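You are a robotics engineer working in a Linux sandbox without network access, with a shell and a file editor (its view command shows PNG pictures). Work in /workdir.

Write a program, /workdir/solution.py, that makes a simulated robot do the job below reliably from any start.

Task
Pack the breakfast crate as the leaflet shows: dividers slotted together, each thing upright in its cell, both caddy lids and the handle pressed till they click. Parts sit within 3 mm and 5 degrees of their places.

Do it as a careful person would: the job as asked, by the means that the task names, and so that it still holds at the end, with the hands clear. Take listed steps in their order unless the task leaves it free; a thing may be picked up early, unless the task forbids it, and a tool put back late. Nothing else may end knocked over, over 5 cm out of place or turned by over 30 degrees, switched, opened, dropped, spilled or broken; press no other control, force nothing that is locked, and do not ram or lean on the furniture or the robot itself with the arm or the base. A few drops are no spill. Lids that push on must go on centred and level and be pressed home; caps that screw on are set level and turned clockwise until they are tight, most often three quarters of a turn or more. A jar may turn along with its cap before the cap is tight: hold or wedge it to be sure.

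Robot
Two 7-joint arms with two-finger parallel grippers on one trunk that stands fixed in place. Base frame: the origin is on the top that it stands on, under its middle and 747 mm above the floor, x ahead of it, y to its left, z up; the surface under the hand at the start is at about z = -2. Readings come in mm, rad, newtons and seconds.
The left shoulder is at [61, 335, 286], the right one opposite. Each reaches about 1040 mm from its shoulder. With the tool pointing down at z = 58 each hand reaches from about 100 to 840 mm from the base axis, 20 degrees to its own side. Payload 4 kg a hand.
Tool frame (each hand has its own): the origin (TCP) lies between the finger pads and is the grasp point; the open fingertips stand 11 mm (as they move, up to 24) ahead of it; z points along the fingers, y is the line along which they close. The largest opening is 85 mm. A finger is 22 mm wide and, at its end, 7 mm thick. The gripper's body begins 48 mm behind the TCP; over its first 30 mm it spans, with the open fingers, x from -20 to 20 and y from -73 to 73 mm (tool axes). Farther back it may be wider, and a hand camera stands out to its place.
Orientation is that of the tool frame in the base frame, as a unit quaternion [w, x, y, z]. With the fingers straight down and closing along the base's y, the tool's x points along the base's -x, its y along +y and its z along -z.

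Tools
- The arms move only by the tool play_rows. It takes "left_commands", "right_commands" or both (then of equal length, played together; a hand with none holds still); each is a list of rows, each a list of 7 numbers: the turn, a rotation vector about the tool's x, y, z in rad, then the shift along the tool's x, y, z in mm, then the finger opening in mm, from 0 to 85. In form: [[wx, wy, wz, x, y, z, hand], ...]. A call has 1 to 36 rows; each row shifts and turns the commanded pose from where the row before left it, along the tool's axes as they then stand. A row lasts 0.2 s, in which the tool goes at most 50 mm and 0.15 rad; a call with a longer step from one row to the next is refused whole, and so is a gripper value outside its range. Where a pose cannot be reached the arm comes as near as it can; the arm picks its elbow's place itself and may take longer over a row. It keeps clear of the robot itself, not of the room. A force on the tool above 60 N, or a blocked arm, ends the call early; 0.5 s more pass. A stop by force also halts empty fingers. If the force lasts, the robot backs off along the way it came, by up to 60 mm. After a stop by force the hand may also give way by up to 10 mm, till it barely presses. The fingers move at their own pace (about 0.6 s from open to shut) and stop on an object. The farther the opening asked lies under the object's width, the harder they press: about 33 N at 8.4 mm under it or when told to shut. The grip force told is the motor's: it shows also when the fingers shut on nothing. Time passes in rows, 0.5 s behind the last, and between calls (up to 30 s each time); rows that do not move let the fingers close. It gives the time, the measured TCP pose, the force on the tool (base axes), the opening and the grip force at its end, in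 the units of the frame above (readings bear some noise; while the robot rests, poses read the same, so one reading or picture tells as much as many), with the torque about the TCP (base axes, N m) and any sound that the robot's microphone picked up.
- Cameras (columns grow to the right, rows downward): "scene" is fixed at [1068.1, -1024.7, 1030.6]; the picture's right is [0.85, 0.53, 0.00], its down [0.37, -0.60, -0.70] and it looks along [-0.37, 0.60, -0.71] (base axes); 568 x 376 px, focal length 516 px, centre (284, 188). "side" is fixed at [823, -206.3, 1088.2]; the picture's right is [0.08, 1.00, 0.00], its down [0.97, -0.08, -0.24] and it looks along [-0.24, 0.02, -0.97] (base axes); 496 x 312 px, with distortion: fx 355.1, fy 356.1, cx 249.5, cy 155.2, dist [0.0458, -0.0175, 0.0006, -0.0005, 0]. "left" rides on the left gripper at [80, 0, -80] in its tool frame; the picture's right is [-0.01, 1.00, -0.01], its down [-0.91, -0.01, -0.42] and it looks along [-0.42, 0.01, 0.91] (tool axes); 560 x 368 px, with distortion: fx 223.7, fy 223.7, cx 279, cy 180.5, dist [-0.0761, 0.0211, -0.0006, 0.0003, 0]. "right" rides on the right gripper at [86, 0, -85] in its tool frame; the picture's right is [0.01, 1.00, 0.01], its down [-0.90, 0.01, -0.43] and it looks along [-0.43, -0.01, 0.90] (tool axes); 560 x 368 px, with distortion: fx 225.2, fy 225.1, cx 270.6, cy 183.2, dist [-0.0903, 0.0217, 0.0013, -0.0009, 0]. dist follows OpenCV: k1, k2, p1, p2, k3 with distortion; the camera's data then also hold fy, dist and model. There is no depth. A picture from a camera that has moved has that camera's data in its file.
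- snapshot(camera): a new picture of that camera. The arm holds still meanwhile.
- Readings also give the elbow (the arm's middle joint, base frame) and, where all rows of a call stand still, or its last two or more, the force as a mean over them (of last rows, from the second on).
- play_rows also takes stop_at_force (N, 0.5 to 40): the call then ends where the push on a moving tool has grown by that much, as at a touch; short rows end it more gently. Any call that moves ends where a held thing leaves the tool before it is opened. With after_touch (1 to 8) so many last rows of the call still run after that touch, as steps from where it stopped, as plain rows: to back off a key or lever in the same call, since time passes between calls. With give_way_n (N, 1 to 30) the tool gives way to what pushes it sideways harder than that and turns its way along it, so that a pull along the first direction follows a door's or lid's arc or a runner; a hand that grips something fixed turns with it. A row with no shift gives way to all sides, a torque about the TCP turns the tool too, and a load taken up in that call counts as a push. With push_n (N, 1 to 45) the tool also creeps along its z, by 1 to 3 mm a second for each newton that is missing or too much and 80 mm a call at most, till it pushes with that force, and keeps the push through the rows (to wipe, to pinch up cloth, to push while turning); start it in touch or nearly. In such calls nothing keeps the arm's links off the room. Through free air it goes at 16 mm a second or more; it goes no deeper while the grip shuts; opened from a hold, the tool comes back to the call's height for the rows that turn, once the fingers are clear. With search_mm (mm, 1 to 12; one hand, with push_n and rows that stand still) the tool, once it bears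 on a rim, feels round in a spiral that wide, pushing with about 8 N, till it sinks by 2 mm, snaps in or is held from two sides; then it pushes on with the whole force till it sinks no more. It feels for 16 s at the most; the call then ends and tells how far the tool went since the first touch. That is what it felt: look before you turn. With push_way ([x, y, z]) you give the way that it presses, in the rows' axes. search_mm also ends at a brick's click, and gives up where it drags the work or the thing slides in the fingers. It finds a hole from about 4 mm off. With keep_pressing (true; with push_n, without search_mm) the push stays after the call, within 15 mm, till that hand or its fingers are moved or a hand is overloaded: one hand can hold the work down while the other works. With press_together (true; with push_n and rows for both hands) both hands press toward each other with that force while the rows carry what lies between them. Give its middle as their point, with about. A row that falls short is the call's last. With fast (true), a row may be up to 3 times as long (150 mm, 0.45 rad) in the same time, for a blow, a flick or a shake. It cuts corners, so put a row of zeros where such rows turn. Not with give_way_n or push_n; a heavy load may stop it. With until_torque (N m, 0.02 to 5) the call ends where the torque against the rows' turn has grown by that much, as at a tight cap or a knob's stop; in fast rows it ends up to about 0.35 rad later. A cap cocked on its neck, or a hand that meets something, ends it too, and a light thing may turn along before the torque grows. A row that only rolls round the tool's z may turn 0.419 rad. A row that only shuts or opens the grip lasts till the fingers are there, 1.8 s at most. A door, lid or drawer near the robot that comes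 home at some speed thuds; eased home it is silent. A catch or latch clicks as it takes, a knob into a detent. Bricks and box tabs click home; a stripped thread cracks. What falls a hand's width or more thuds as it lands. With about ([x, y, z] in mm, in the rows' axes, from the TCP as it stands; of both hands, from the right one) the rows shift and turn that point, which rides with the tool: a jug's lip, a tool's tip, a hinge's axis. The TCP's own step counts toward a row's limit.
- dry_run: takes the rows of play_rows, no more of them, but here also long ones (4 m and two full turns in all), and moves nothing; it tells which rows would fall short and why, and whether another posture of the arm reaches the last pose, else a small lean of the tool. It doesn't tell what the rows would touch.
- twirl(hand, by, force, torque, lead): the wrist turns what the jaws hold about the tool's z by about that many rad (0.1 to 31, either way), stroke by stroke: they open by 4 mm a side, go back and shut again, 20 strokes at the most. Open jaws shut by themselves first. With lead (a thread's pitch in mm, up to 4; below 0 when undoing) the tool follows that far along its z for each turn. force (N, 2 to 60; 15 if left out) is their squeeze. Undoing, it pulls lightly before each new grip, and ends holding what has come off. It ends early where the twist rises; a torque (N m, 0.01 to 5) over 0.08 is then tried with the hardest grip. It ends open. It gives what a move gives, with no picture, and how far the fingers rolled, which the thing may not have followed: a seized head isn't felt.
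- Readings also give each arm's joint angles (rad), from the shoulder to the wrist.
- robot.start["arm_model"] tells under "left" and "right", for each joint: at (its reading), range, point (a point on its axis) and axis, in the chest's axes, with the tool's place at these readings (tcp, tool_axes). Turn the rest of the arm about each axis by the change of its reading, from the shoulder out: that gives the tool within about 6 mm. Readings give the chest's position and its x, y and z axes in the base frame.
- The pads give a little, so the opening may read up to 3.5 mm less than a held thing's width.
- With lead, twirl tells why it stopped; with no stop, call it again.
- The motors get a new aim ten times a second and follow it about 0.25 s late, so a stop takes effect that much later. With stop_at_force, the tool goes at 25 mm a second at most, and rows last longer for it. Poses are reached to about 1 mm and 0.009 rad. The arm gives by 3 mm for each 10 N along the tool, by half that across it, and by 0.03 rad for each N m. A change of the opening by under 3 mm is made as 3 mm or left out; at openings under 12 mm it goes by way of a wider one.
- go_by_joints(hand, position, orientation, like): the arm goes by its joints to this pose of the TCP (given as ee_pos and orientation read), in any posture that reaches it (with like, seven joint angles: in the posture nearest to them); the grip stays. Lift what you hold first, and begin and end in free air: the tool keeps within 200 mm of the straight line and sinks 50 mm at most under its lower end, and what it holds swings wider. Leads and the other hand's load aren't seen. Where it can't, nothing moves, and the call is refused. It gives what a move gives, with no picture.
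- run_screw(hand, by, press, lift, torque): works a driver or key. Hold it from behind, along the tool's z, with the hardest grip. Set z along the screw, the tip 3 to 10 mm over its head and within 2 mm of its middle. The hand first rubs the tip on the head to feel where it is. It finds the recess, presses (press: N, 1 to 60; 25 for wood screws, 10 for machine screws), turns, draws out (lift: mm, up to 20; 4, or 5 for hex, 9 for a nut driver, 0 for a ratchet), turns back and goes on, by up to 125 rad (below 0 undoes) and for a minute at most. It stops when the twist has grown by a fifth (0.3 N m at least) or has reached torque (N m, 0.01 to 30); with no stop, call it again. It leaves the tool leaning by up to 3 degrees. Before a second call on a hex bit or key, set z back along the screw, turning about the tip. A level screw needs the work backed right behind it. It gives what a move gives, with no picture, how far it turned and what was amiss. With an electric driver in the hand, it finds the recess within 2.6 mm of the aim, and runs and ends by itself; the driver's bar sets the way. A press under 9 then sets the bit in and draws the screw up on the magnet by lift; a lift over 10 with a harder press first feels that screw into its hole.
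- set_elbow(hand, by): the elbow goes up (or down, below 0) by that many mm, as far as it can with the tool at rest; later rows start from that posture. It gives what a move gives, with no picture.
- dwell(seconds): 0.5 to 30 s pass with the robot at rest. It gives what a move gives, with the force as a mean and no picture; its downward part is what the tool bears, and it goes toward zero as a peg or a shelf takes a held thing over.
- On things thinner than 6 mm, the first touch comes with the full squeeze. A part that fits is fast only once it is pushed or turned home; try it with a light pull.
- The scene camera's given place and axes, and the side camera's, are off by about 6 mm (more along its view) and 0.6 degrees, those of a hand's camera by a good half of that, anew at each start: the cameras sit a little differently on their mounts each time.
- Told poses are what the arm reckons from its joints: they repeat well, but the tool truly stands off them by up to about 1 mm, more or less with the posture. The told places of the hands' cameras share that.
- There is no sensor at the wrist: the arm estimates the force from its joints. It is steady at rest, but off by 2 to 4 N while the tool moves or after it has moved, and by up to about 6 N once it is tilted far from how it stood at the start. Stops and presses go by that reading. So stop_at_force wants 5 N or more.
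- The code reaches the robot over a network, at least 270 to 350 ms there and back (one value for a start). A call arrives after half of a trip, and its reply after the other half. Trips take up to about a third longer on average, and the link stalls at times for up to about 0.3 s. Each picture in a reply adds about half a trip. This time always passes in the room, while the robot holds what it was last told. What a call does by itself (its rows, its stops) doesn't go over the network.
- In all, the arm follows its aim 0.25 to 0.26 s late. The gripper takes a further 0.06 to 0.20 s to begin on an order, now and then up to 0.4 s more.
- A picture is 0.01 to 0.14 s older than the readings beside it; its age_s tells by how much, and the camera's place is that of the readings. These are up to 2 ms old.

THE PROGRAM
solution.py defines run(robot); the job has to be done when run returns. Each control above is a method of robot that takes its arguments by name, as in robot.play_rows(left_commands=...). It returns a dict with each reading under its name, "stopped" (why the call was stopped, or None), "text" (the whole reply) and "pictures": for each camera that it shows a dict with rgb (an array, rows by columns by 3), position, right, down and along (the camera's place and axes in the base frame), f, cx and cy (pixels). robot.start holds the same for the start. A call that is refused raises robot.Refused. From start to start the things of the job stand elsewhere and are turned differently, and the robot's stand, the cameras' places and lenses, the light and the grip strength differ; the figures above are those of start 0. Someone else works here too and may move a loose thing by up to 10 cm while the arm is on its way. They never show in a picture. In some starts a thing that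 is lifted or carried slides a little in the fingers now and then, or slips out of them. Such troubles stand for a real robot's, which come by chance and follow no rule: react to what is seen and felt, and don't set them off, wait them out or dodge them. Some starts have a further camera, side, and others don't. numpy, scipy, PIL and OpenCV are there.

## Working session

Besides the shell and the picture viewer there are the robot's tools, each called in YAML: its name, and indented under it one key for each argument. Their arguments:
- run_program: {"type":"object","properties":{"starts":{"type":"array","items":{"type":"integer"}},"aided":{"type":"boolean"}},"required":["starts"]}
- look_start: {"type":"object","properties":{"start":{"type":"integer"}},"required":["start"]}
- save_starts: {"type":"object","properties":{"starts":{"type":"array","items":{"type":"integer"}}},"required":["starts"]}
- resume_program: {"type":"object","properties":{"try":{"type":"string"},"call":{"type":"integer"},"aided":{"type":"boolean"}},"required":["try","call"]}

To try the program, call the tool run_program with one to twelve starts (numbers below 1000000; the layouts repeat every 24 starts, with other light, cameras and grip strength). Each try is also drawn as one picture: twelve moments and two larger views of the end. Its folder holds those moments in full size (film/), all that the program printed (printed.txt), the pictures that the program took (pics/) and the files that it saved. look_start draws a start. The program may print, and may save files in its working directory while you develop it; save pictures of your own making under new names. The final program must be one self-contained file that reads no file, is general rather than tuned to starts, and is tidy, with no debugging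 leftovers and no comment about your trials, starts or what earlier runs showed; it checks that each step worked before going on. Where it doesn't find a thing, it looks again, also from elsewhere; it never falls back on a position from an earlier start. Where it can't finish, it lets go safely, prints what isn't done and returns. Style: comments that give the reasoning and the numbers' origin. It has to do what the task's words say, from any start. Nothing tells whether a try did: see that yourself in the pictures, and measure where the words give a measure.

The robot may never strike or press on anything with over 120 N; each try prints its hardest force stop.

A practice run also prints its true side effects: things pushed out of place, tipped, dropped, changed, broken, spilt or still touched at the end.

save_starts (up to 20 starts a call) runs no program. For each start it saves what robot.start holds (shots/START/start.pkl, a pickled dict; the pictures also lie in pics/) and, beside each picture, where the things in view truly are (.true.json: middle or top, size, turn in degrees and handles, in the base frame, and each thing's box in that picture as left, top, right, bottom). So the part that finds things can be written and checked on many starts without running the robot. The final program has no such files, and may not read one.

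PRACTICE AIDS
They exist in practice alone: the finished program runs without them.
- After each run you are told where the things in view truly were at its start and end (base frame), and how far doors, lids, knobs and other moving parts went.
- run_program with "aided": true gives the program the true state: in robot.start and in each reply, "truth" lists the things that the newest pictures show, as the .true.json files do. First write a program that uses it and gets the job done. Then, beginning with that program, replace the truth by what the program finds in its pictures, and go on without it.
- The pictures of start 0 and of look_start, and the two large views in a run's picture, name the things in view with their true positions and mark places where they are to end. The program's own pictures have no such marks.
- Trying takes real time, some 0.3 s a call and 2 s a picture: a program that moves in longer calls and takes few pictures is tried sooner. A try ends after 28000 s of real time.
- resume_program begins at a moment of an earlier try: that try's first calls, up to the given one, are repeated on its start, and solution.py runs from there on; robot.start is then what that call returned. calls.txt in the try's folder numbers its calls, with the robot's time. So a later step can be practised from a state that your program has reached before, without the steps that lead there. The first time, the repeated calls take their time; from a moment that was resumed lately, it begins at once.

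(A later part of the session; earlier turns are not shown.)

run_program:
  starts: [167,168,169,170,171,172,173,174,175,176,177,178]

```text
start 167: the program ran to its end; ended at 1336 s after 800 calls; force stops 0; side effects: none; picture: runs/039_start167/film.png
truly, at the start (base frame, mm): long divider middle [416.0, 352.0, 22.0], turned 10.0 degrees; long divider middle [421.0, 401.0, 22.0], turned 9.0 degrees; short divider middle [438.0, 238.0, 22.0], turned 9.0 degrees; short divider middle [444.0, 287.0, 22.0], turned 10.0 degrees; short divider middle [430.0, 336.0, 22.0], turned 9.0 degrees; milk bottle middle [477.0, -214.0, 56.0], turned 144.0 degrees; orange juice bottle middle [608.0, -394.0, 12.0], turned -173.0 degrees; berry juice bottle middle [685.0, -269.0, 56.0], turned -118.0 degrees; water bottle middle [518.0, -356.0, 48.0], turned -79.0 degrees; tea caddy middle [558.0, -180.0, 38.0], turned -38.0 degrees; muesli tube middle [411.0, -193.0, 45.0], turned -146.0 degrees; biscuit tube middle [452.0, -314.0, 45.0], turned 29.0 degrees; coffee caddy middle [522.0, -262.0, 38.0], turned 108.0 degrees; jam jar middle [465.0, -129.0, 32.0], turned 114.0 degrees; salt shaker middle [381.0, -127.0, 36.0], turned 20.0 degrees; pepper shaker middle [666.0, -141.0, 36.0], turned -154.0 degrees
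truly, at the end (base frame, mm): long divider middle [480.0, 68.0, 28.0], turned -80.0 degrees; long divider middle [421.0, 58.0, 28.0], turned -80.0 degrees; short divider middle [440.0, 122.0, 28.0], turned 10.0 degrees; short divider middle [450.0, 63.0, 28.0], turned 10.0 degrees; short divider middle [460.0, 5.0, 28.0], turned 10.0 degrees; milk bottle middle [408.0, -33.0, 62.0], turned 104.0 degrees; orange juice bottle middle [398.0, 24.0, 62.0], turned -39.0 degrees; berry juice bottle middle [387.0, 82.0, 62.0], turned -148.0 degrees; water bottle middle [378.0, 140.0, 62.0], turned -110.0 degrees; tea caddy middle [464.0, -25.0, 44.0], turned -130.0 degrees; muesli tube middle [455.0, 34.0, 51.0], turned 163.0 degrees; biscuit tube middle [446.0, 93.0, 51.0], turned -1.0 degrees; coffee caddy middle [435.0, 149.0, 44.0], turned 58.0 degrees; jam jar middle [524.0, -13.0, 38.0], turned 54.0 degrees; salt shaker middle [513.0, 44.0, 42.0], turned -31.0 degrees; pepper shaker middle [505.0, 103.0, 42.0], turned 166.0 degrees
coffee lid: the fingers closed to 0 mm instead of 42
The crate is packed.

start 168: the program ran to its end; ended at 1324 s after 738 calls; force stops 0; side effects: none; picture: runs/039_start168/film.png
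truly, at the start (base frame, mm): long divider middle [570.0, 157.0, 29.0], turned -10.0 degrees; long divider middle [576.0, 191.0, 29.0], turned -10.0 degrees; short divider middle [552.0, 54.0, 29.0], turned -10.0 degrees; short divider middle [558.0, 88.0, 29.0], turned 171.0 degrees; short divider middle [564.0, 122.0, 29.0], turned -10.0 degrees; milk bottle middle [365.0, -495.0, 64.0], turned -130.0 degrees; orange juice bottle middle [419.0, -554.0, 55.0], turned 150.0 degrees; berry juice bottle middle [298.0, -108.0, 41.0], turned -101.0 degrees; water bottle middle [510.0, -299.0, 64.0], turned -157.0 degrees; tea caddy middle [390.0, -318.0, 45.0], turned 125.0 degrees; muesli tube middle [488.0, -391.0, 53.0], turned 110.0 degrees; biscuit tube middle [570.0, -409.0, 53.0], turned -65.0 degrees; coffee caddy middle [634.0, -320.0, 45.0], turned 170.0 degrees; jam jar middle [420.0, -392.0, 39.0], turned 179.0 degrees; salt shaker middle [280.0, -476.0, 34.0], turned 83.0 degrees; pepper shaker middle [404.0, -452.0, 43.0], turned -162.0 degrees
truly, at the end (base frame, mm): long divider middle [452.0, -118.0, 35.0], turned -99.0 degrees; long divider middle [511.0, -127.0, 35.0], turned -99.0 degrees; short divider middle [490.0, -62.0, 35.0], turned -9.0 degrees; short divider middle [481.0, -122.0, 35.0], turned 171.0 degrees; short divider middle [472.0, -182.0, 35.0], turned -9.0 degrees; milk bottle middle [408.0, -203.0, 69.0], turned -149.0 degrees; orange juice bottle middle [418.0, -144.0, 69.0], turned 131.0 degrees; berry juice bottle middle [427.0, -84.0, 69.0], turned 3.0 degrees; water bottle middle [436.0, -24.0, 69.0], turned 154.0 degrees; tea caddy middle [468.0, -211.0, 51.0], turned 76.0 degrees; muesli tube middle [477.0, -153.0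, 58.0], turned 71.0 degrees; biscuit tube middle [486.0, -94.0, 58.0], turned -104.0 degrees; coffee caddy middle [495.0, -34.0, 51.0], turned 111.0 degrees; jam jar middle [526.0, -220.0, 45.0], turned 97.0 degrees; salt shaker middle [535.0, -162.0, 49.0], turned 68.0 degrees; pepper shaker middle [546.0, -103.0, 49.0], turned 170.0 degrees
tea lid: it is hard to get at, and waits
handle: it slipped out of the fingers
The crate is packed.

start 169: the program ran to its end; ended at 1345 s after 749 calls; force stops 0; side effects: none; picture: runs/039_start169/film.png
truly, at the start (base frame, mm): long divider middle [507.0, 281.0, 22.0], turned 2.0 degrees; long divider middle [530.0, 303.0, 22.0], turned 4.0 degrees; short divider middle [540.0, 166.0, 22.0], turned 4.0 degrees; short divider middle [541.0, 212.0, 22.0], turned 3.0 degrees; short divider middle [535.0, 249.0, 22.0], turned 2.0 degrees; milk bottle middle [340.0, -390.0, 12.0], turned 95.0 degrees; orange juice bottle middle [542.0, -409.0, 56.0], turned -104.0 degrees; berry juice bottle middle [435.0, -197.0, 56.0], turned 21.0 degrees; water bottle middle [465.0, -461.0, 48.0], turned -93.0 degrees; tea caddy middle [644.0, -435.0, 30.0], turned 53.0 degrees; muesli tube middle [667.0, 8.0, 45.0], turned 158.0 degrees; biscuit tube middle [477.0, -269.0, 45.0], turned -112.0 degrees; coffee caddy middle [402.0, -297.0, 30.0], turned 110.0 degrees; jam jar middle [537.0, -263.0, 32.0], turned 103.0 degrees; salt shaker middle [639.0, -258.0, 36.0], turned 112.0 degrees; pepper shaker middle [721.0, -388.0, 36.0], turned -49.0 degrees
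truly, at the end (base frame, mm): long divider middle [556.0, -18.0, 28.0], turned -84.0 degrees; long divider middle [497.0, -25.0, 28.0], turned -84.0 degrees; short divider middle [520.0, 38.0, 28.0], turned 6.0 degrees; short divider middle [532.0, -81.0, 28.0], turned 6.0 degrees; short divider middle [526.0, -22.0, 28.0], turned 6.0 degrees; milk bottle middle [477.0, -115.0, 62.0], turned -43.0 degrees; orange juice bottle middle [470.0, -57.0, 62.0], turned -118.0 degrees; berry juice bottle middle [464.0, 2.0, 62.0], turned -22.0 degrees; water bottle middle [458.0, 61.0, 62.0], turned -107.0 degrees; tea caddy middle [536.0, -110.0, 44.0], turned 40.0 degrees; muesli tube middle [529.0, -51.0, 51.0], turned -86.0 degrees; biscuit tube middle [524.0, 8.0, 51.0], turned -166.0 degrees; coffee caddy middle [518.0, 67.0, 44.0], turned 77.0 degrees; jam jar middle [594.0, -103.0, 38.0], turned 59.0 degrees; salt shaker middle [587.0, -45.0, 41.0], turned 70.0 degrees; pepper shaker middle [582.0, 15.0, 41.0], turned -74.0 degrees
The crate is packed.

start 170: the program ran to its end; ended at 1200 s after 730 calls; force stops 0; side effects: none; picture: runs/039_start170/film.png
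truly, at the start (base frame, mm): long divider middle [600.0, 228.0, 24.0], turned -12.0 degrees; long divider middle [627.0, 241.0, 24.0], turned -13.0 degrees; short divider middle [580.0, 128.0, 24.0], turned -12.0 degrees; short divider middle [586.0, 162.0, 24.0], turned -12.0 degrees; short divider middle [593.0, 195.0, 24.0], turned -12.0 degrees; milk bottle middle [455.0, -307.0, 58.0], turned 149.0 degrees; orange juice bottle middle [598.0, -499.0, 50.0], turned -169.0 degrees; berry juice bottle middle [338.0, -177.0, 50.0], turned 180.0 degrees; water bottle middle [403.0, -449.0, 50.0], turned 64.0 degrees; tea caddy middle [452.0, -213.0, 40.0], turned -3.0 degrees; muesli tube middle [370.0, -270.0, 47.0], turned -123.0 degrees; biscuit tube middle [631.0, -193.0, 47.0], turned -115.0 degrees; coffee caddy middle [518.0, -314.0, 40.0], turned 172.0 degrees; jam jar middle [480.0, -478.0, 26.0], turned -36.0 degrees; salt shaker middle [349.0, -338.0, 38.0], turned 174.0 degrees; pepper shaker middle [565.0, -256.0, 38.0], turned 26.0 degrees
truly, at the end (base frame, mm): long divider middle [482.0, -40.0, 30.0], turned -103.0 degrees; long divider middle [539.0, -53.0, 30.0], turned -103.0 degrees; short divider middle [523.0, 11.0, 30.0], turned -13.0 degrees; short divider middle [510.0, -47.0, 30.0], turned -13.0 degrees; short divider middle [498.0, -104.0, 30.0], turned -12.0 degrees; milk bottle middle [433.0, -120.0, 64.0], turned 95.0 degrees; orange juice bottle middle [448.0, -63.0, 64.0], turned 158.0 degrees; berry juice bottle middle [460.0, -5.0, 64.0], turned 97.0 degrees; water bottle middle [473.0, 51.0, 64.0], turned 30.0 degrees; tea caddy middle [492.0, -132.0, 46.0], turned -63.0 degrees; muesli tube middle [503.0, -75.0, 53.0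], turned 169.0 degrees; biscuit tube middle [517.0, -19.0, 53.0], turned 173.0 degrees; coffee caddy middle [530.0, 39.0, 46.0], turned -63.0 degrees; jam jar middle [549.0, -145.0, 40.0], turned -58.0 degrees; salt shaker middle [562.0, -87.0, 44.0], turned 117.0 degrees; pepper shaker middle [575.0, -30.0, 44.0], turned -36.0 degrees
salt: it slipped out of the fingers
The crate is packed.

start 171: the program ran to its end; ended at 1243 s after 710 calls; force stops 0; side effects: none; picture: runs/039_start171/film.png
truly, at the start (base frame, mm): long divider middle [464.0, 420.0, 24.0], turned 13.0 degrees; long divider middle [456.0, 454.0, 24.0], turned 13.0 degrees; short divider middle [488.0, 316.0, 24.0], turned 13.0 degrees; short divider middle [480.0, 350.0, 24.0], turned 13.0 degrees; short divider middle [472.0, 385.0, 24.0], turned 13.0 degrees; milk bottle middle [461.0, -239.0, 60.0], turned 158.0 degrees; orange juice bottle middle [557.0, -273.0, 60.0], turned -56.0 degrees; berry juice bottle middle [610.0, -153.0, 60.0], turned -55.0 degrees; water bottle middle [710.0, -101.0, 60.0], turned 140.0 degrees; tea caddy middle [625.0, -69.0, 41.0], turned -31.0 degrees; muesli tube middle [493.0, -329.0, 40.0], turned -49.0 degrees; biscuit tube middle [570.0, -206.0, 48.0], turned -155.0 degrees; coffee caddy middle [534.0, -124.0, 41.0], turned 63.0 degrees; jam jar middle [722.0, -163.0, 35.0], turned -5.0 degrees; salt shaker middle [424.0, -176.0, 30.0], turned 178.0 degrees; pepper shaker middle [717.0, -301.0, 13.0], turned -172.0 degrees
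truly, at the end (base frame, mm): long divider middle [471.0, 113.0, 30.0], turned -76.0 degrees; long divider middle [531.0, 128.0, 30.0], turned -76.0 degrees; short divider middle [515.0, 61.0, 30.0], turned 14.0 degrees; short divider middle [486.0, 180.0, 30.0], turned 14.0 degrees; short divider middle [500.0, 120.0, 30.0], turned 14.0 degrees; milk bottle middle [464.0, 17.0, 66.0], turned 122.0 degrees; orange juice bottle middle [448.0, 76.0, 66.0], turned -81.0 degrees; berry juice bottle middle [435.0, 136.0, 66.0], turned -90.0 degrees; water bottle middle [420.0, 195.0, 66.0], turned 104.0 degrees; tea caddy middle [523.0, 32.0, 47.0], turned -87.0 degrees; muesli tube middle [509.0, 91.0, 54.0], turned -76.0 degrees; biscuit tube middle [494.0, 149.0, 54.0], turned 159.0 degrees; coffee caddy middle [479.0, 211.0, 47.0], turned 16.0 degrees; jam jar middle [582.0, 45.0, 41.0], turned -31.0 degrees; salt shaker middle [567.0, 105.0, 45.0], turned 111.0 degrees; pepper shaker middle [554.0, 165.0, 45.0], turned 38.0 degrees
The crate is packed.

start 172: the program ran to its end; ended at 1264 s after 748 calls; force stops 0; side effects: none; picture: runs/039_start172/film.png
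truly, at the start (base frame, mm): long divider middle [511.0, 410.0, 31.0], turned 6.0 degrees; long divider middle [500.0, 462.0, 31.0], turned 0.0 degrees; short divider middle [516.0, 286.0, 31.0], turned -2.0 degrees; short divider middle [518.0, 340.0, 31.0], turned 6.0 degrees; short divider middle [515.0, 375.0, 31.0], turned 6.0 degrees; milk bottle middle [427.0, -100.0, 67.0], turned 146.0 degrees; orange juice bottle middle [501.0, -74.0, 67.0], turned -157.0 degrees; berry juice bottle middle [345.0, -13.0, 32.0], turned 142.0 degrees; water bottle middle [487.0, -326.0, 58.0], turned 175.0 degrees; tea caddy middle [454.0, -153.0, 48.0], turned 2.0 degrees; muesli tube middle [613.0, -264.0, 56.0], turned 72.0 degrees; biscuit tube middle [712.0, -225.0, 56.0], turned 137.0 degrees; coffee caddy middle [530.0, -214.0, 48.0], turned 158.0 degrees; jam jar middle [700.0, 1.0, 42.0], turned 108.0 degrees; salt shaker middle [453.0, -235.0, 46.0], turned 155.0 degrees; pepper shaker middle [690.0, -136.0, 46.0], turned -175.0 degrees
truly, at the end (base frame, mm): long divider middle [473.0, 103.0, 37.0], turned -84.0 degrees; long divider middle [534.0, 110.0, 37.0], turned -84.0 degrees; short divider middle [503.0, 107.0, 37.0], turned 6.0 degrees; short divider middle [498.0, 168.0, 37.0], turned 6.0 degrees; short divider middle [510.0, 45.0, 37.0], turned 6.0 degrees; milk bottle middle [453.0, 9.0, 73.0], turned 82.0 degrees; orange juice bottle middle [446.0, 68.0, 73.0], turned 138.0 degrees; berry juice bottle middle [440.0, 130.0, 73.0], turned -39.0 degrees; water bottle middle [434.0, 191.0, 73.0], turned 141.0 degrees; tea caddy middle [513.0, 16.0, 54.0], turned -62.0 degrees; muesli tube middle [507.0, 76.0, 61.0], turned 39.0 degrees; biscuit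 tube middle [501.0, 136.0, 61.0], turned -107.0 degrees; coffee caddy middle [494.0, 197.0, 54.0], turned 125.0 degrees; jam jar middle [574.0, 23.0, 48.0], turned -146.0 degrees; salt shaker middle [568.0, 83.0, 52.0], turned 111.0 degrees; pepper shaker middle [562.0, 143.0, 52.0], turned 173.0 degrees
pepper: the fingers closed to 0 mm instead of 42
The crate is packed.

start 173: the program ran to its end; ended at 1241 s after 720 calls; force stops 0; side effects: none; picture: runs/039_start173/film.png
truly, at the start (base frame, mm): long divider middle [745.0, 268.0, 23.0], turned -42.0 degrees; long divider middle [767.0, 293.0, 23.0], turned -42.0 degrees; short divider middle [677.0, 207.0, 23.0], turned -43.0 degrees; short divider middle [699.0, 217.0, 23.0], turned -42.0 degrees; short divider middle [722.0, 243.0, 23.0], turned -42.0 degrees; milk bottle middle [245.0, -138.0, 57.0], turned 145.0 degrees; orange juice bottle middle [381.0, -165.0, 57.0], turned 123.0 degrees; berry juice bottle middle [603.0, -47.0, 57.0], turned 62.0 degrees; water bottle middle [157.0, -229.0, 14.0], turned -46.0 degrees; tea caddy middle [368.0, -112.0, 39.0], turned -178.0 degrees; muesli tube middle [450.0, -237.0, 46.0], turned -20.0 degrees; biscuit tube middle [406.0, -270.0, 46.0], turned -50.0 degrees; coffee caddy middle [534.0, -142.0, 39.0], turned -27.0 degrees; jam jar middle [378.0, -54.0, 33.0], turned 162.0 degrees; salt shaker middle [360.0, 97.0, 28.0], turned 91.0 degrees; pepper shaker middle [357.0, 3.0, 37.0], turned -147.0 degrees
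truly, at the end (base frame, mm): long divider middle [501.0, 96.0, 29.0], turned -133.0 degrees; long divider middle [545.0, 55.0, 29.0], turned -133.0 degrees; short divider middle [523.0, 75.0, 29.0], turned -43.0 degrees; short divider middle [563.0, 120.0, 29.0], turned -43.0 degrees; short divider middle [483.0, 32.0, 29.0], turned -43.0 degrees; milk bottle middle [419.0, 50.0, 63.0], turned -168.0 degrees; orange juice bottle middle [460.0, 94.0, 63.0], turned -169.0 degrees; berry juice bottle middle [499.0, 138.0, 63.0], turned 129.0 degrees; water bottle middle [539.0, 181.0, 63.0], turned 34.0 degrees; tea caddy middle [463.0, 10.0, 45.0], turned -131.0 degrees; muesli tube middle [502.0, 54.0, 52.0], turned 57.0 degrees; biscuit tube middle [543.0, 97.0, 52.0], turned 27.0 degrees; coffee caddy middle [583.0, 140.0, 45.0], turned 31.0 degrees; jam jar middle [506.0, -29.0, 39.0], turned -160.0 degrees; salt shaker middle [546.0, 15.0, 42.0], turned 88.0 degrees; pepper shaker middle [586.0, 57.0, 42.0], turned -91.0 degrees
coffee lid: it has turned in the fingers
The crate is packed.

start 174: the program ran to its end; ended at 719 s after 419 calls; force stops 0; side effects: none; picture: runs/039_start174/film.png
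truly, at the start (base frame, mm): long divider middle [450.0, 360.0, 22.0], turned 15.0 degrees; long divider middle [441.0, 392.0, 22.0], turned 15.0 degrees; short divider middle [475.0, 261.0, 22.0], turned 15.0 degrees; short divider middle [467.0, 294.0, 22.0], turned 15.0 degrees; short divider middle [458.0, 327.0, 22.0], turned 15.0 degrees; milk bottle middle [456.0, -329.0, 47.0], turned -116.0 degrees; orange juice bottle middle [651.0, 28.0, 56.0], turned -21.0 degrees; berry juice bottle middle [613.0, -80.0, 56.0], turned 143.0 degrees; water bottle middle [381.0, -48.0, 47.0], turned -87.0 degrees; tea caddy middle [469.0, -101.0, 38.0], turned -128.0 degrees; muesli tube middle [422.0, -224.0, 37.0], turned 15.0 degrees; biscuit tube middle [507.0, -276.0, 45.0], turned 144.0 degrees; coffee caddy middle [626.0, -216.0, 38.0], turned -144.0 degrees; jam jar middle [719.0, -200.0, 32.0], turned 66.0 degrees; salt shaker middle [530.0, -171.0, 36.0], turned 173.0 degrees; pepper shaker middle [783.0, -288.0, 27.0], turned 108.0 degrees
truly, at the end (base frame, mm): long divider middle [519.0, 91.0, 28.0], turned -75.0 degrees; long divider middle [462.0, 76.0, 28.0], turned -75.0 degrees; short divider middle [475.0, 261.0, 22.0], turned 15.0 degrees; short divider middle [467.0, 294.0, 22.0], turned 15.0 degrees; short divider middle [458.0, 327.0, 22.0], turned 15.0 degrees; milk bottle middle [456.0, -329.0, 47.0], turned -116.0 degrees; orange juice bottle middle [651.0, 28.0, 56.0], turned -21.0 degrees; berry juice bottle middle [613.0, -80.0, 56.0], turned 143.0 degrees; water bottle middle [381.0, -48.0, 47.0], turned -87.0 degrees; tea caddy middle [469.0, -101.0, 38.0], turned -128.0 degrees; muesli tube middle [422.0, -224.0, 37.0], turned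 15.0 degrees; biscuit tube middle [508.0, -276.0, 45.0], turned 144.0 degrees; coffee caddy middle [627.0, -216.0, 38.0], turned -144.0 degrees; jam jar middle [719.0, -200.0, 32.0], turned 66.0 degrees; salt shaker middle [531.0, -171.0, 36.0], turned 173.0 degrees; pepper shaker middle [783.0, -288.0, 27.0], turned 108.0 degrees
long divider 1: the crate isn't where it was
long divider 2: the crate isn't where it was
long divider 2: the crate isn't where it was
long divider 2: the crate isn't where it was
long divider 1: the crate isn't where it was
long divider 2: the crate isn't where it was
long divider 2: the crate isn't where it was
long divider 2: the crate isn't where it was
long divider 1: the crate isn't where it was
long divider 1: the crate isn't where it was
long divider 1: the crate isn't where it was
long divider 1: the crate isn't where it was
Not done: long divider 1, long divider 2, short divider 1, short divider 2, short divider 3, milk, orange juice, berry juice, water, tea, muesli, biscuits, coffee, tea lid, coffee lid, jam, salt, pepper, honey, handle

start 175: the program ran to its end; ended at 1171 s after 701 calls; force stops 0; side effects: none; picture: runs/039_start175/film.png
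truly, at the start (base frame, mm): long divider middle [608.0, 254.0, 28.0], turned -10.0 degrees; long divider middle [614.0, 288.0, 28.0], turned -10.0 degrees; short divider middle [577.0, 137.0, 28.0], turned -6.0 degrees; short divider middle [600.0, 174.0, 28.0], turned -10.0 degrees; short divider middle [612.0, 203.0, 28.0], turned -8.0 degrees; milk bottle middle [653.0, -294.0, 63.0], turned 18.0 degrees; orange juice bottle middle [347.0, -404.0, 63.0], turned -144.0 degrees; berry juice bottle middle [412.0, -403.0, 63.0], turned 180.0 degrees; water bottle middle [356.0, -199.0, 54.0], turned 88.0 degrees; tea caddy middle [507.0, -424.0, 45.0], turned 108.0 degrees; muesli tube middle [287.0, -217.0, 19.0], turned 86.0 degrees; biscuit tube middle [439.0, -254.0, 52.0], turned 15.0 degrees; coffee caddy middle [543.0, -293.0, 45.0], turned -54.0 degrees; jam jar middle [703.0, -75.0, 38.0], turned 70.0 degrees; salt shaker middle [330.0, -47.0, 17.0], turned -95.0 degrees; pepper shaker middle [592.0, -446.0, 42.0], turned -41.0 degrees
truly, at the end (base frame, mm): long divider middle [497.0, -28.0, 34.0], turned -99.0 degrees; long divider middle [557.0, -37.0, 34.0], turned -99.0 degrees; short divider middle [517.0, -92.0, 34.0], turned -9.0 degrees; short divider middle [535.0, 28.0, 34.0], turned -9.0 degrees; short divider middle [526.0, -32.0, 34.0], turned -9.0 degrees; milk bottle middle [454.0, -113.0, 69.0], turned -31.0 degrees; orange juice bottle middle [462.0, -54.0, 69.0], turned -172.0 degrees; berry juice bottle middle [471.0, 7.0, 69.0], turned 148.0 degrees; water bottle middle [481.0, 66.0, 69.0], turned 9.0 degrees; tea caddy middle [513.0, -122.0, 50.0], turned 79.0 degrees; muesli tube middle [522.0, -61.0, 58.0], turned -164.0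 degrees; biscuit tube middle [531.0, -3.0, 58.0], turned -53.0 degrees; coffee caddy middle [540.0, 57.0, 50.0], turned -113.0 degrees; jam jar middle [572.0, -131.0, 44.0], turned -179.0 degrees; salt shaker middle [582.0, -73.0, 48.0], turned 106.0 degrees; pepper shaker middle [590.0, -12.0, 48.0], turned -69.0 degrees
tea lid: it is hard to get at, and waits
The crate is packed.

start 176: the program ran to its end; ended at 1296 s after 784 calls; force stops 0; side effects: none; picture: runs/039_start176/film.png
truly, at the start (base frame, mm): long divider middle [546.0, 321.0, 21.0], turned 3.0 degrees; long divider middle [544.0, 354.0, 21.0], turned 3.0 degrees; short divider middle [529.0, 211.0, 21.0], turned 19.0 degrees; short divider middle [550.0, 254.0, 21.0], turned 3.0 degrees; short divider middle [547.0, 273.0, 21.0], turned 4.0 degrees; milk bottle middle [527.0, -379.0, 46.0], turned 162.0 degrees; orange juice bottle middle [692.0, -190.0, 54.0], turned 137.0 degrees; berry juice bottle middle [374.0, -159.0, 11.0], turned -74.0 degrees; water bottle middle [477.0, -228.0, 54.0], turned 92.0 degrees; tea caddy middle [696.0, -381.0, 28.0], turned -84.0 degrees; muesli tube middle [617.0, -317.0, 44.0], turned -80.0 degrees; biscuit tube middle [610.0, -139.0, 44.0], turned 90.0 degrees; coffee caddy middle [510.0, -133.0, 37.0], turned -113.0 degrees; jam jar middle [677.0, -281.0, 31.0], turned 174.0 degrees; salt shaker middle [460.0, -286.0, 34.0], turned 132.0 degrees; pepper shaker middle [529.0, -297.0, 34.0], turned -66.0 degrees
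truly, at the end (base frame, mm): long divider middle [506.0, 36.0, 26.0], turned 94.0 degrees; long divider middle [564.0, 40.0, 26.0], turned -86.0 degrees; short divider middle [538.0, -20.0, 26.0], turned 4.0 degrees; short divider middle [534.0, 38.0, 26.0], turned 4.0 degrees; short divider middle [530.0, 97.0, 26.0], turned 4.0 degrees; milk bottle middle [484.0, -54.0, 60.0], turned 127.0 degrees; orange juice bottle middle [480.0, 5.0, 60.0], turned 91.0 degrees; berry juice bottle middle [475.0, 63.0, 60.0], turned -20.0 degrees; water bottle middle [472.0, 121.0, 60.0], turned 47.0 degrees; tea caddy middle [541.0, -48.0, 42.0], turned -119.0 degrees; muesli tube middle [538.0, 10.0, 49.0], turned -116.0 degrees; biscuit tube middle [534.0, 67.0, 49.0], turned 35.0 degrees; coffee caddy middle [530.0, 125.0, 42.0], turned -179.0 degrees; jam jar middle [599.0, -44.0, 36.0], turned 136.0 degrees; salt shaker middle [595.0, 13.0, 40.0], turned 106.0 degrees; pepper shaker middle [592.0, 70.0, 40.0], turned -92.0 degrees
coffee: the fingers closed to 0 mm instead of 41
tea lid: it is hard to get at, and waits
The crate is packed.

start 177: the program ran to its end; ended at 1127 s after 679 calls; force stops 0; side effects: none; picture: runs/039_start177/film.png
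truly, at the start (base frame, mm): long divider middle [538.0, 265.0, 25.0], turned -7.0 degrees; long divider middle [542.0, 300.0, 25.0], turned -7.0 degrees; short divider middle [515.0, 142.0, 25.0], turned -4.0 degrees; short divider middle [530.0, 197.0, 25.0], turned -7.0 degrees; short divider middle [534.0, 231.0, 25.0], turned -7.0 degrees; milk bottle middle [356.0, -491.0, 15.0], turned 172.0 degrees; orange juice bottle middle [346.0, -340.0, 59.0], turned 46.0 degrees; berry juice bottle middle [325.0, -80.0, 50.0], turned 20.0 degrees; water bottle middle [622.0, -82.0, 59.0], turned -11.0 degrees; tea caddy middle [417.0, -340.0, 41.0], turned -72.0 degrees; muesli tube middle [451.0, -186.0, 48.0], turned 171.0 degrees; biscuit tube middle [612.0, -161.0, 48.0], turned -152.0 degrees; coffee caddy middle [531.0, -191.0, 41.0], turned 100.0 degrees; jam jar middle [498.0, -417.0, 35.0], turned 61.0 degrees; salt shaker middle [600.0, -415.0, 38.0], turned 69.0 degrees; pepper shaker middle [512.0, -302.0, 38.0], turned 117.0 degrees
truly, at the end (base frame, mm): long divider middle [443.0, -17.0, 30.0], turned -96.0 degrees; long divider middle [503.0, -24.0, 30.0], turned -96.0 degrees; short divider middle [479.0, 40.0, 30.0], turned -6.0 degrees; short divider middle [466.0, -80.0, 30.0], turned -6.0 degrees; short divider middle [472.0, -21.0, 30.0], turned -6.0 degrees; milk bottle middle [403.0, -103.0, 65.0], turned -38.0 degrees; orange juice bottle middle [411.0, -44.0, 65.0], turned 1.0 degrees; berry juice bottle middle [418.0, 16.0, 65.0], turned -66.0 degrees; water bottle middle [424.0, 76.0, 65.0], turned -88.0 degrees; tea caddy middle [462.0, -110.0, 47.0], turned -118.0 degrees; muesli tube middle [470.0, -50.0, 54.0], turned 115.0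 degrees; biscuit tube middle [476.0, 9.0, 54.0], turned 152.0 degrees; coffee caddy middle [482.0, 69.0, 47.0], turned 33.0 degrees; jam jar middle [523.0, -116.0, 40.0], turned 34.0 degrees; salt shaker middle [530.0, -56.0, 44.0], turned 43.0 degrees; pepper shaker middle [536.0, 3.0, 44.0], turned 70.0 degrees
The crate is packed.

start 178: the program ran to its end; ended at 1217 s after 700 calls; force stops 0; side effects: none; picture: runs/039_start178/film.png
truly, at the start (base frame, mm): long divider middle [471.0, 439.0, 27.0], turned 8.0 degrees; long divider middle [466.0, 474.0, 27.0], turned 8.0 degrees; short divider middle [470.0, 326.0, 27.0], turned 13.0 degrees; short divider middle [480.0, 369.0, 27.0], turned 8.0 degrees; short divider middle [475.0, 404.0, 27.0], turned 8.0 degrees; milk bottle middle [316.0, -52.0, 45.0], turned 92.0 degrees; orange juice bottle middle [591.0, -172.0, 62.0], turned 180.0 degrees; berry juice bottle middle [299.0, 45.0, 45.0], turned 108.0 degrees; water bottle middle [621.0, 164.0, 62.0], turned -12.0 degrees; tea caddy middle [663.0, -85.0, 43.0], turned -53.0 degrees; muesli tube middle [490.0, -262.0, 51.0], turned -117.0 degrees; biscuit tube middle [537.0, -198.0, 51.0], turned 4.0 degrees; coffee caddy middle [537.0, -103.0, 43.0], turned -135.0 degrees; jam jar middle [595.0, -312.0, 17.0], turned -173.0 degrees; salt shaker middle [474.0, -37.0, 41.0], turned -25.0 degrees; pepper shaker middle [721.0, -266.0, 32.0], turned 169.0 degrees
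truly, at the end (base frame, mm): long divider middle [449.0, 135.0, 33.0], turned -80.0 degrees; long divider middle [509.0, 145.0, 33.0], turned -80.0 degrees; short divider middle [469.0, 200.0, 33.0], turned 10.0 degrees; short divider middle [489.0, 80.0, 33.0], turned 10.0 degrees; short divider middle [479.0, 139.0, 33.0], turned 10.0 degrees; milk bottle middle [436.0, 40.0, 68.0], turned -53.0 degrees; orange juice bottle middle [425.0, 100.0, 68.0], turned 140.0 degrees; berry juice bottle middle [414.0, 159.0, 68.0], turned 139.0 degrees; water bottle middle [405.0, 219.0, 68.0], turned 49.0 degrees; tea caddy middle [495.0, 50.0, 49.0], turned -109.0 degrees; muesli tube middle [484.0, 109.0, 56.0], turned -158.0 degrees; biscuit tube middle [475.0, 170.0, 56.0], turned -46.0 degrees; coffee caddy middle [463.0, 230.0, 49.0], turned -175.0 degrees; jam jar middle [555.0, 61.0, 43.0], turned -101.0 degrees; salt shaker middle [544.0, 120.0, 47.0], turned 66.0 degrees; pepper shaker middle [535.0, 180.0, 47.0], turned 180.0 degrees
The crate is packed.
```

```bash
cd /workdir/dev; cp ../solution.py ../final_039.py; OMP_NUM_THREADS=1 python acc.py 039 <<'EOF' | head -13
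167: 480 68 421 58 440 122 450 63 460 5 408 -33 398 24 387 82 378 140 464 -25 455 34 446 93 435 149 524 -13 513 44 505 103
168: 452 -118 511 -127 490 -62 481 -122 472 -182 408 -203 418 -144 427 -84 436 -24 468 -211 477 -153 486 -94 495 -34 526 -220 535 -162 546 -103
169: 556 -18 497 -25 520 38 532 -81 526 -22 477 -115 470 -57 464 2 458 61 536 -110 529 -51 524 8 518 67 594 -103 587 -45 582 15
170: 482 -40 539 -53 523 11 510 -47 498 -104 433 -120 448 -63 460 -5 473 51 492 -132 503 -75 517 -19 530 39 549 -145 562 -87 575 -30
171: 471 113 531 128 515 61 486 180 500 120 464 17 448 76 435 136 420 195 523 32 509 91 494 149 479 211 582 45 567 105 554 165
172: 473 103 534 110 503 107 498 168 510 45 453 9 446 68 440 130 434 191 513 16 507 76 501 136 494 197 574 23 568 83 562 143
173: 501 96 545 55 523 75 563 120 483 32 419 50 460 94 499 138 539 181 463 10 502 54 543 97 583 140 506 -29 546 15 586 57
175: 497 -28 557 -37 517 -92 535 28 526 -32 454 -113 462 -54 471 7 481 66 513 -122 522 -61 531 -3 540 57 572 -131 582 -73 590 -12
176: 506 36 564 40 538 -20 534 38 530 97 484 -54 480 5 475 63 472 121 541 -48 538 10 534 67 530 125 599 -44 595 13 592 70
177: 443 -17 503 -24 479 40 466 -80 472 -21 403 -103 411 -44 418 16 424 76 462 -110 470 -50 476 9 482 69 523 -116 530 -56 536 3
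178: 449 135 509 145 469 200 489 80 479 139 436 40 425 100 414 159 405 219 495 50 484 109 475 170 463 230 555 61 544 120 535 180
EOF
cd ..; ls runs/039_start174/pics | grep png | head -50 | tr '\n' ' '; head -c 1500 runs/039_start174/calls.txt; cat runs/039_start174/pics/009_left.json; cat dev/L.py dev/t57.py dev/rec.py dev/run1.py
```

```text
167 max 2.0 div 0.9 pepper true 2.0,0.5 (2.0) seen 0.0,0.0
168 max 1.6 div 1.2 
169 max 1.1 div 0.8 
170 max 1.3 div 0.6 
171 max 1.4 div 0.8 
172 max 1.9 div 1.3 
173 max 1.1 div 1.0 
175 max 2.0 div 0.8 salt true 0.8,-1.8 (2.0) seen 0.0,0.0
176 max 2.2 div 1.1 milk true 1.4,-1.7 (2.2) seen 0.0,0.0; pepper true 1.7,-1.2 (2.0) seen 0.0,0.0
177 max 1.6 div 0.9 
178 max 1.4 div 0.8 
rms 1.01
milk          mean true 0.5-0.3j rms 1.18 | true-seen mean 0.5-0.3j rms 1.18
000_left.png 000_right.png 000_scene.png 000_side.png 012_left.png 016_left.png 020_left.png 023_left.png 027_left.png 031_left.png 035_left.png 038_left.png 047_right.png 051_right.png 054_right.png 058_right.png 062_right.png 065_right.png 069_right.png 072_right.png 076_right.png 079_right.png 083_left.png 097_left.png 102_left.png 115_left.png 116_right.png 130_left.png 131_right.png 145_left.png 146_right.png 152_left.png 155_left.png 158_left.png 162_left.png 165_left.png 176_left.png 177_right.png 183_right.png 186_right.png 189_right.png 193_right.png 198_left.png 199_right.png 205_right.png 208_right.png 211_right.png 215_right.png 220_left.png 221_right.png 1 2.9 s play_rows
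2 6.0 s play_rows
3 7.0 s dry_run
4 11.4 s play_rows
5 12.5 s play_rows
6 16.3 s go_by_joints
7 16.8 s dry_run
8 21.0 s play_rows
9 21.4 s snapshot
10 21.9 s dry_run
11 23.4 s play_rows
12 23.8 s snapshot
13 24.3 s dry_run
14 27.6 s play_rows
15 28.0 s snapshot
16 28.6 s dry_run
17 31.8 s play_rows
18 32.2 s snapshot
19 32.7 s dry_run
20 36.7 s play_rows
21 37.2 s snapshot
22 37.7 s dry_run
23 39.4 s play_rows
24 39.8 s snapshot
25 40.3 s dry_run
26 43.6 s play_rows
27 43.9 s snapshot
28 44.4 s dry_run
29 47.3 s play_rows
30 47.7 s snapshot
31 48.2 s dry_run
32 52.5 s play_rows
33 54.3 s play_rows
34 61.1 s go_by_joints
35 61.5 s dry_run
36 64.2 s play_rows
37 64.5 s snapshot
38 65.1 s dry_run
39 67.6 s play_rows
40 67.9 s snapshot
41 68.5 s dry_run
42 71.7 s play_rows
43 72.1 s snapshot
44 72.7 s dry_run
45 75.0 s play_rows
46 75.4 s snapshot
47 75.9 s dry_run
48 77.9 s play_rows
49 78.3 s snapshot
50 78.9 s dry_run
51 81.3 s play_rows
52 81.6 s snapshot
53 82.1 s dry_run
54 84.2 s play_rows
55 84.5 s snapshot
56 85.0 s dry_run
57 87.8 s play_rows
58 88.2 s snapshot
59 88.7 s dry_run
60 92.7 s play_rows
61 93.2 s snapshot
62 93.7 s dry_run
63 96.9 s play_rows
64 97.2 s snapshot
65 110.9 s dry_run
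66 113.0 s play_rows
67 113.3 s snapshot
68 115.0 s play_rows
69 116.4 s play_rows
70 119.6 s play_rows
71 121.5 s play_rows
72 123.4 s play_rows
73 124.2 s dry_run
74 127.3 s play_rows
75 131.4 s play_rows
76 132.7 s play_rows
77 134.2 s play_rows
78 134.6 s snapsimport glob,sys,pickle,json,time,os
sys.path[:0]=['/workdir','/workdir/dev']
for f in sorted(glob.glob('/workdir/src/*.py')): exec(compile(open(f).read(),f,'exec'))
from mont import mont
from tr import truth
np.set_printoptions(precision=2,suppress=True,linewidth=170)
def rectv(v,o,ex,ey,xr,yr,sc,grid=10,gain=1):
    xs=np.arange(xr[0],xr[1],1/sc); ys=np.arange(yr[0],yr[1],1/sc)
    P=np.array(o)+xs[None,:,None]*np.array(ex)+ys[:,None,None]*np.array(ey)
    uv=v.project(P)[0].astype('f')
    im=cv2.remap(v.rgb[...,::-1].copy(),uv[...,0],uv[...,1],cv2.INTER_CUBIC)
    im=(255*(im/255.)**(1/gain)).astype(np.uint8)
    if grid:
        for x in range(int(np.ceil(xr[0]/grid))*grid,xr[1],grid):
            for y in range(int(np.ceil(yr[0]/grid))*grid,yr[1],grid):
                cv2.circle(im,(int((x-xr[0])*sc),int((y-yr[0])*sc)),2 if x%(5*grid)==0 and y%(5*grid)==0 else 1,(0,0,255) if x==0 or y==0 else (0,255,0),-1)
    return im
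def overlay(v,bodies,sc=2,gain=1.3,others=None,names=False):
    im=cv2.resize((255*(v.rgb[...,::-1]/255.)**(1/gain)).astype(np.uint8),None,fx=sc,fy=sc,interpolation=cv2.INTER_CUBIC)
    for b in bodies:
        e=Edges(b,v,others(b) if others else None,1.5)
        if not e.count: continue
        for p,o,s in zip(e.pixels,e.offset,e.strength):
            cv2.circle(im,tuple((((p+.5)*sc-.5)*8).astype(int)),7,(0,255,0) if s>.5 and abs(o)<1.2 else (0,0,255),-1,cv2.LINE_AA,3)
        if names: cv2.putText(im,b.name,tuple((e.pixels.mean(0)*sc).astype(int)),0,.45,(0,255,255),1,cv2.LINE_AA)
    return im
def records(run):
    f=open(glob.glob(f'/workdir/runs/{run}/rec.pkl')[-1],'rb'); out=[]
    while True:
        try: out.append(pickle.load(f))
        except Exception: return out
def load(run):
    R=records(run); rd=R[0][2]; M={c:Mount() for c in rd['pictures']}
    first=[View(p,M[c],robot_solids(rd)) for c,p in rd['pictures'].items()]
    for v,c in zip(first,rd['pictures']): v.name=c
    V=[]
    for i,(n,kw,o) in enumerate(R[1:]):
        if n=='snapshot':
            c=kw['camera']; V.append(View(o['pictures'][c],M[c],robot_solids(rd))); V[-1].name=c; V[-1].rd=rd; V[-1].call=i+1
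        elif 'clock' in o: rd=o
    return first,V,M
def prep(run,cache=True):
    first,V,M=load(run); cf=f'/workdir/runs/{run}/cal.pkl'
    if cache and os.path.exists(cf):
        c,E=pickle.load(open(cf,'rb'))
        for h in E: M[h].error=Pose(*E[h])
        return Body('crate',CRATE,Pose(c[0],c[1]),c[2]),[v for v in V if v.name in HANDS][:18],V,M
    crate=find_crate(first); H=[v for v in V if v.name in HANDS][:18]
    FV=[finger_view([v for v in H if v.name==h],tool_pose(u.rd,h).inverse()*u.told) for h in HANDS for u in [[v for v in H if v.name==h][0]]]
    crate=sharpen_crate(crate,H)
    calibrate(crate,H,FV)
    pickle.dump(((crate.pose.R,crate.pose.p,crate.scale),{h:(M[h].error.R,M[h].error.p) for h in M}),open(cf,'wb'))
    return crate,H,V,M
def surveys(): return sorted([os.path.basename(os.path.dirname(p)) for p in glob.glob('/workdir/runs/00[5-9]*/rec.pkl') if '005_start12' not in p],key=lambda r:int(r.split('start')[1])%24)
SH={'bottle':BOTTLE,'tube':TUBE,'caddy':CADDY,'jar':JAR,'shaker':SHAKER}
def true_bodies(T,crate):
    out=[]
    for t in T:
        c=vec(*t['centre']); k=t['name'].split()[-1]
        if k=='divider':
            sh=LONG if 'long' in t['name'] else SHORT; R=rot(t['yaw']*DEG*UP)
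        else:
            sh=SH[k]; a=level((t['yaw']+90)*DEG)
            if a@(c-crate.point(35,-250,0))<0: a=-a
            R=turn_onto(UP,a*np.sin(t['tilt']*DEG)+UP*np.cos(t['tilt']*DEG))
        out.append(Body(t['name'].split()[0],sh,Pose(R,c-R[:,2]*sh.height*crate.scale/2),crate.scale))
    return out
def start_of(run): return int(run.split('start')[1].split('_')[0])
exec(open('/workdir/dev/restore.py').read())
class Past:
    """offline access to a recorded run"""
    def __init__(s,run):
        s.R=records(run); s.S=states(run); s.start=s.R[0][2]; s.job=Job(s)
    def at(s,n):
        s.job.readings=[o for _,_,o in s.R[:n+1] if 'clock' in o and 'left_ee_pos' in o][-1]
        restore(s.job,s.S[min([k for k in s.S if k>=n] or [max(s.S)])]); return s.job
    def view(s,n):
        rd=[o for _,_,o in s.R[:n+1] if 'clock' in o and 'left_ee_pos' in o][-1]; c=s.R[n][1]['camera']
        v=View(s.R[n][2]['pictures'][c],s.job.mounts[c],robot_solids(rd)); v.name=c; v.call=n; return v
    def shots(s,a=0,b=10**6): return [i for i,r in enumerate(s.R) if r[0]=='snapshot' and a<=i<=b]
# replays the survey's finding on recorded pictures and compares with what the run found
from L import *
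for run in sorted(os.path.basename(p) for g in sys.argv[1:] for p in glob.glob('/workdir/runs/'+g)):
    P=Past(run); n=min([k for k,s in P.S.items() if s['leaflet']] or [0])
    if not n: continue
    j=P.at(n); V=[P.view(k) for k in P.shots(0,n)][-18:]; old=j.bodies; j.bodies={}
    views={h:[v for v in V if v.name==h] for h in HANDS}
    j.find(set(PLACES) - set(ROUND), views["left"], j.board.point(20, 300, 0), 260)
    j.find(ROUND, views["right"] + views["left"][:1], j.board.point(-20, -220, 0), 470)
    r={k:rating(b,best_views(V,b.middle,7),j.around(b)) for k,b in j.bodies.items()}
    d={k:min([99]+[norm(b.top-o.top) for q,o in old.items() if q.split()[0]==k.split()[0] and o.shape is b.shape]) for k,b in j.bodies.items()}
    print(run,set(PLACES)-set(r) or '',round(r.get('handle',0),2),'mean',round(np.mean(list(r.values())),3),[(k,round(float(v),2)) for k,v in sorted(r.items(),key=lambda p:p[1])[:2]],{k:round(float(v),1) for k,v in d.items() if v>2.2},flush=True)


import pickle as _pk, time as _tm, traceback as _tb, re as _re
np.set_printoptions(suppress=True, linewidth=170, legacy='1.25')
class Rec:
    """dev wrapper: records every call"""
    def __init__(s,r):
        s.old=[]
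        if RESUME:
            f=open(f'/workdir/runs/{RESUME[0]}/rec.pkl','rb'); s.old=[_pk.load(f) for _ in range(RESUME[1]+1)]
        s._r=r; s.start=s.old[0][2] if RESUME else r.start; s.Refused=r.Refused; s._f=open('rec.pkl','wb'); s.n=0; s.t0=_tm.time(); s.inside=0
        _pk.dump(('start',{},s.start),s._f); Rec.last=s
    def __getattr__(s,name):
        def f(**kw):
            t=_tm.time()
            try:
                if s.n+1<len(s.old): assert s.old[s.n+1][0]==name; out=s.old[s.n+1][2]
                else: out=getattr(s._r,name)(**kw)
            except s.Refused as e:
                s.n+=1; _pk.dump((name,kw,{'text':str(e)}),s._f); print('      # REFUSED',name,str(e)[:200]); raise
            finally: s.inside+=_tm.time()-t
            s.n+=1
            _pk.dump((name,kw,out),s._f); s._f.flush()
            if name not in ('snapshot','dry_run'):
                odd=[l for l in out['text'].split('\n') if l.strip() and not _re.match(r'(clock|left_|right_|chest|left joints|right joints)',l)]
                t=' / '.join(odd).replace('the force on the tool changed by as much as was asked','touch').replace("; the commanded pose now lies on the row's line, as far along as the tool got",'')
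                if t: print('      #',t[:300])
            return out
        return f
_log=open('log.txt','w'); _print=print
def print(*a,**k): _print(getattr(getattr(Rec,'last',None),'n',''),*a,**k,file=_log,flush=True)
def _state(job):
    SHN={id(globals()[k]):k for k in 'BOTTLE TUBE CADDY JAR SHAKER LID CRATE HANDLE LEAFLET LONG SHORT'.split()}
    B=lambda b: b and (b.name,SHN[id(b.shape)],b.pose.R,b.pose.p,b.scale)
    return dict(board=B(job.board),lost={n:B(b) for n,b in job.lost.items()},sets={k:set(getattr(job,k,())) for k in ('packed','clicked','vouched','carried')},crate=B(job.crate),leaflet=B(job.leaflet),bodies={n:B(b) for n,b in job.bodies.items()},done=set(getattr(job,'done',())),
        mounts={h:(m.error.R,m.error.p,m.white) for h,m in job.mounts.items()},arms={h:(a.opening,a.load and a.load.name) for h,a in job.arms.items()})
_sf=open('state.pkl','wb')
def _wrap(name):
    old=getattr(Cell,name)
    def new(self,*a,**k):
        _pk.dump((Rec.last.n,_state(self)),_sf); _sf.flush()
        return old(self,*a,**k)
    setattr(Cell,name,new)
_wrap('call'); _wrap('snapshot')

def _begin(robot):
    job=Job(robot)
    if RESUME and RESUME[2]=='state':
        for r in robot.old[1:]:
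            _pk.dump(r,robot._f); robot.n+=1
            if 'left_ee_pos' in r[2]: job.readings=r[2]
        S=states(RESUME[0]); restore(job,S[min([k for k in S if k>=RESUME[1]] or [max(S)])])
    else: job.survey()
    return job
def run(robot):
    robot=Rec(robot)
    try:
        job=_begin(robot)
        print({n:(job.crate.pose.local(b.pose.p)[:2].round().tolist(),round(b.tilt/DEG)) for n,b in job.bodies.items() if b.tilt>.2})
        job.pack()
        job.clear_hands()
        _print('undone',[n for n in PLACES if n not in job.done][:4])
        print('CRATE',job.crate.pose.p,heading(job.crate.pose.x)/DEG,job.crate.scale)
    except Exception: print(_tb.format_exc()); _print('error')
    print('real',_tm.time()-robot.t0,robot.inside)cat: runs/039_start174/pics/009_left.json: No such file or directory
```

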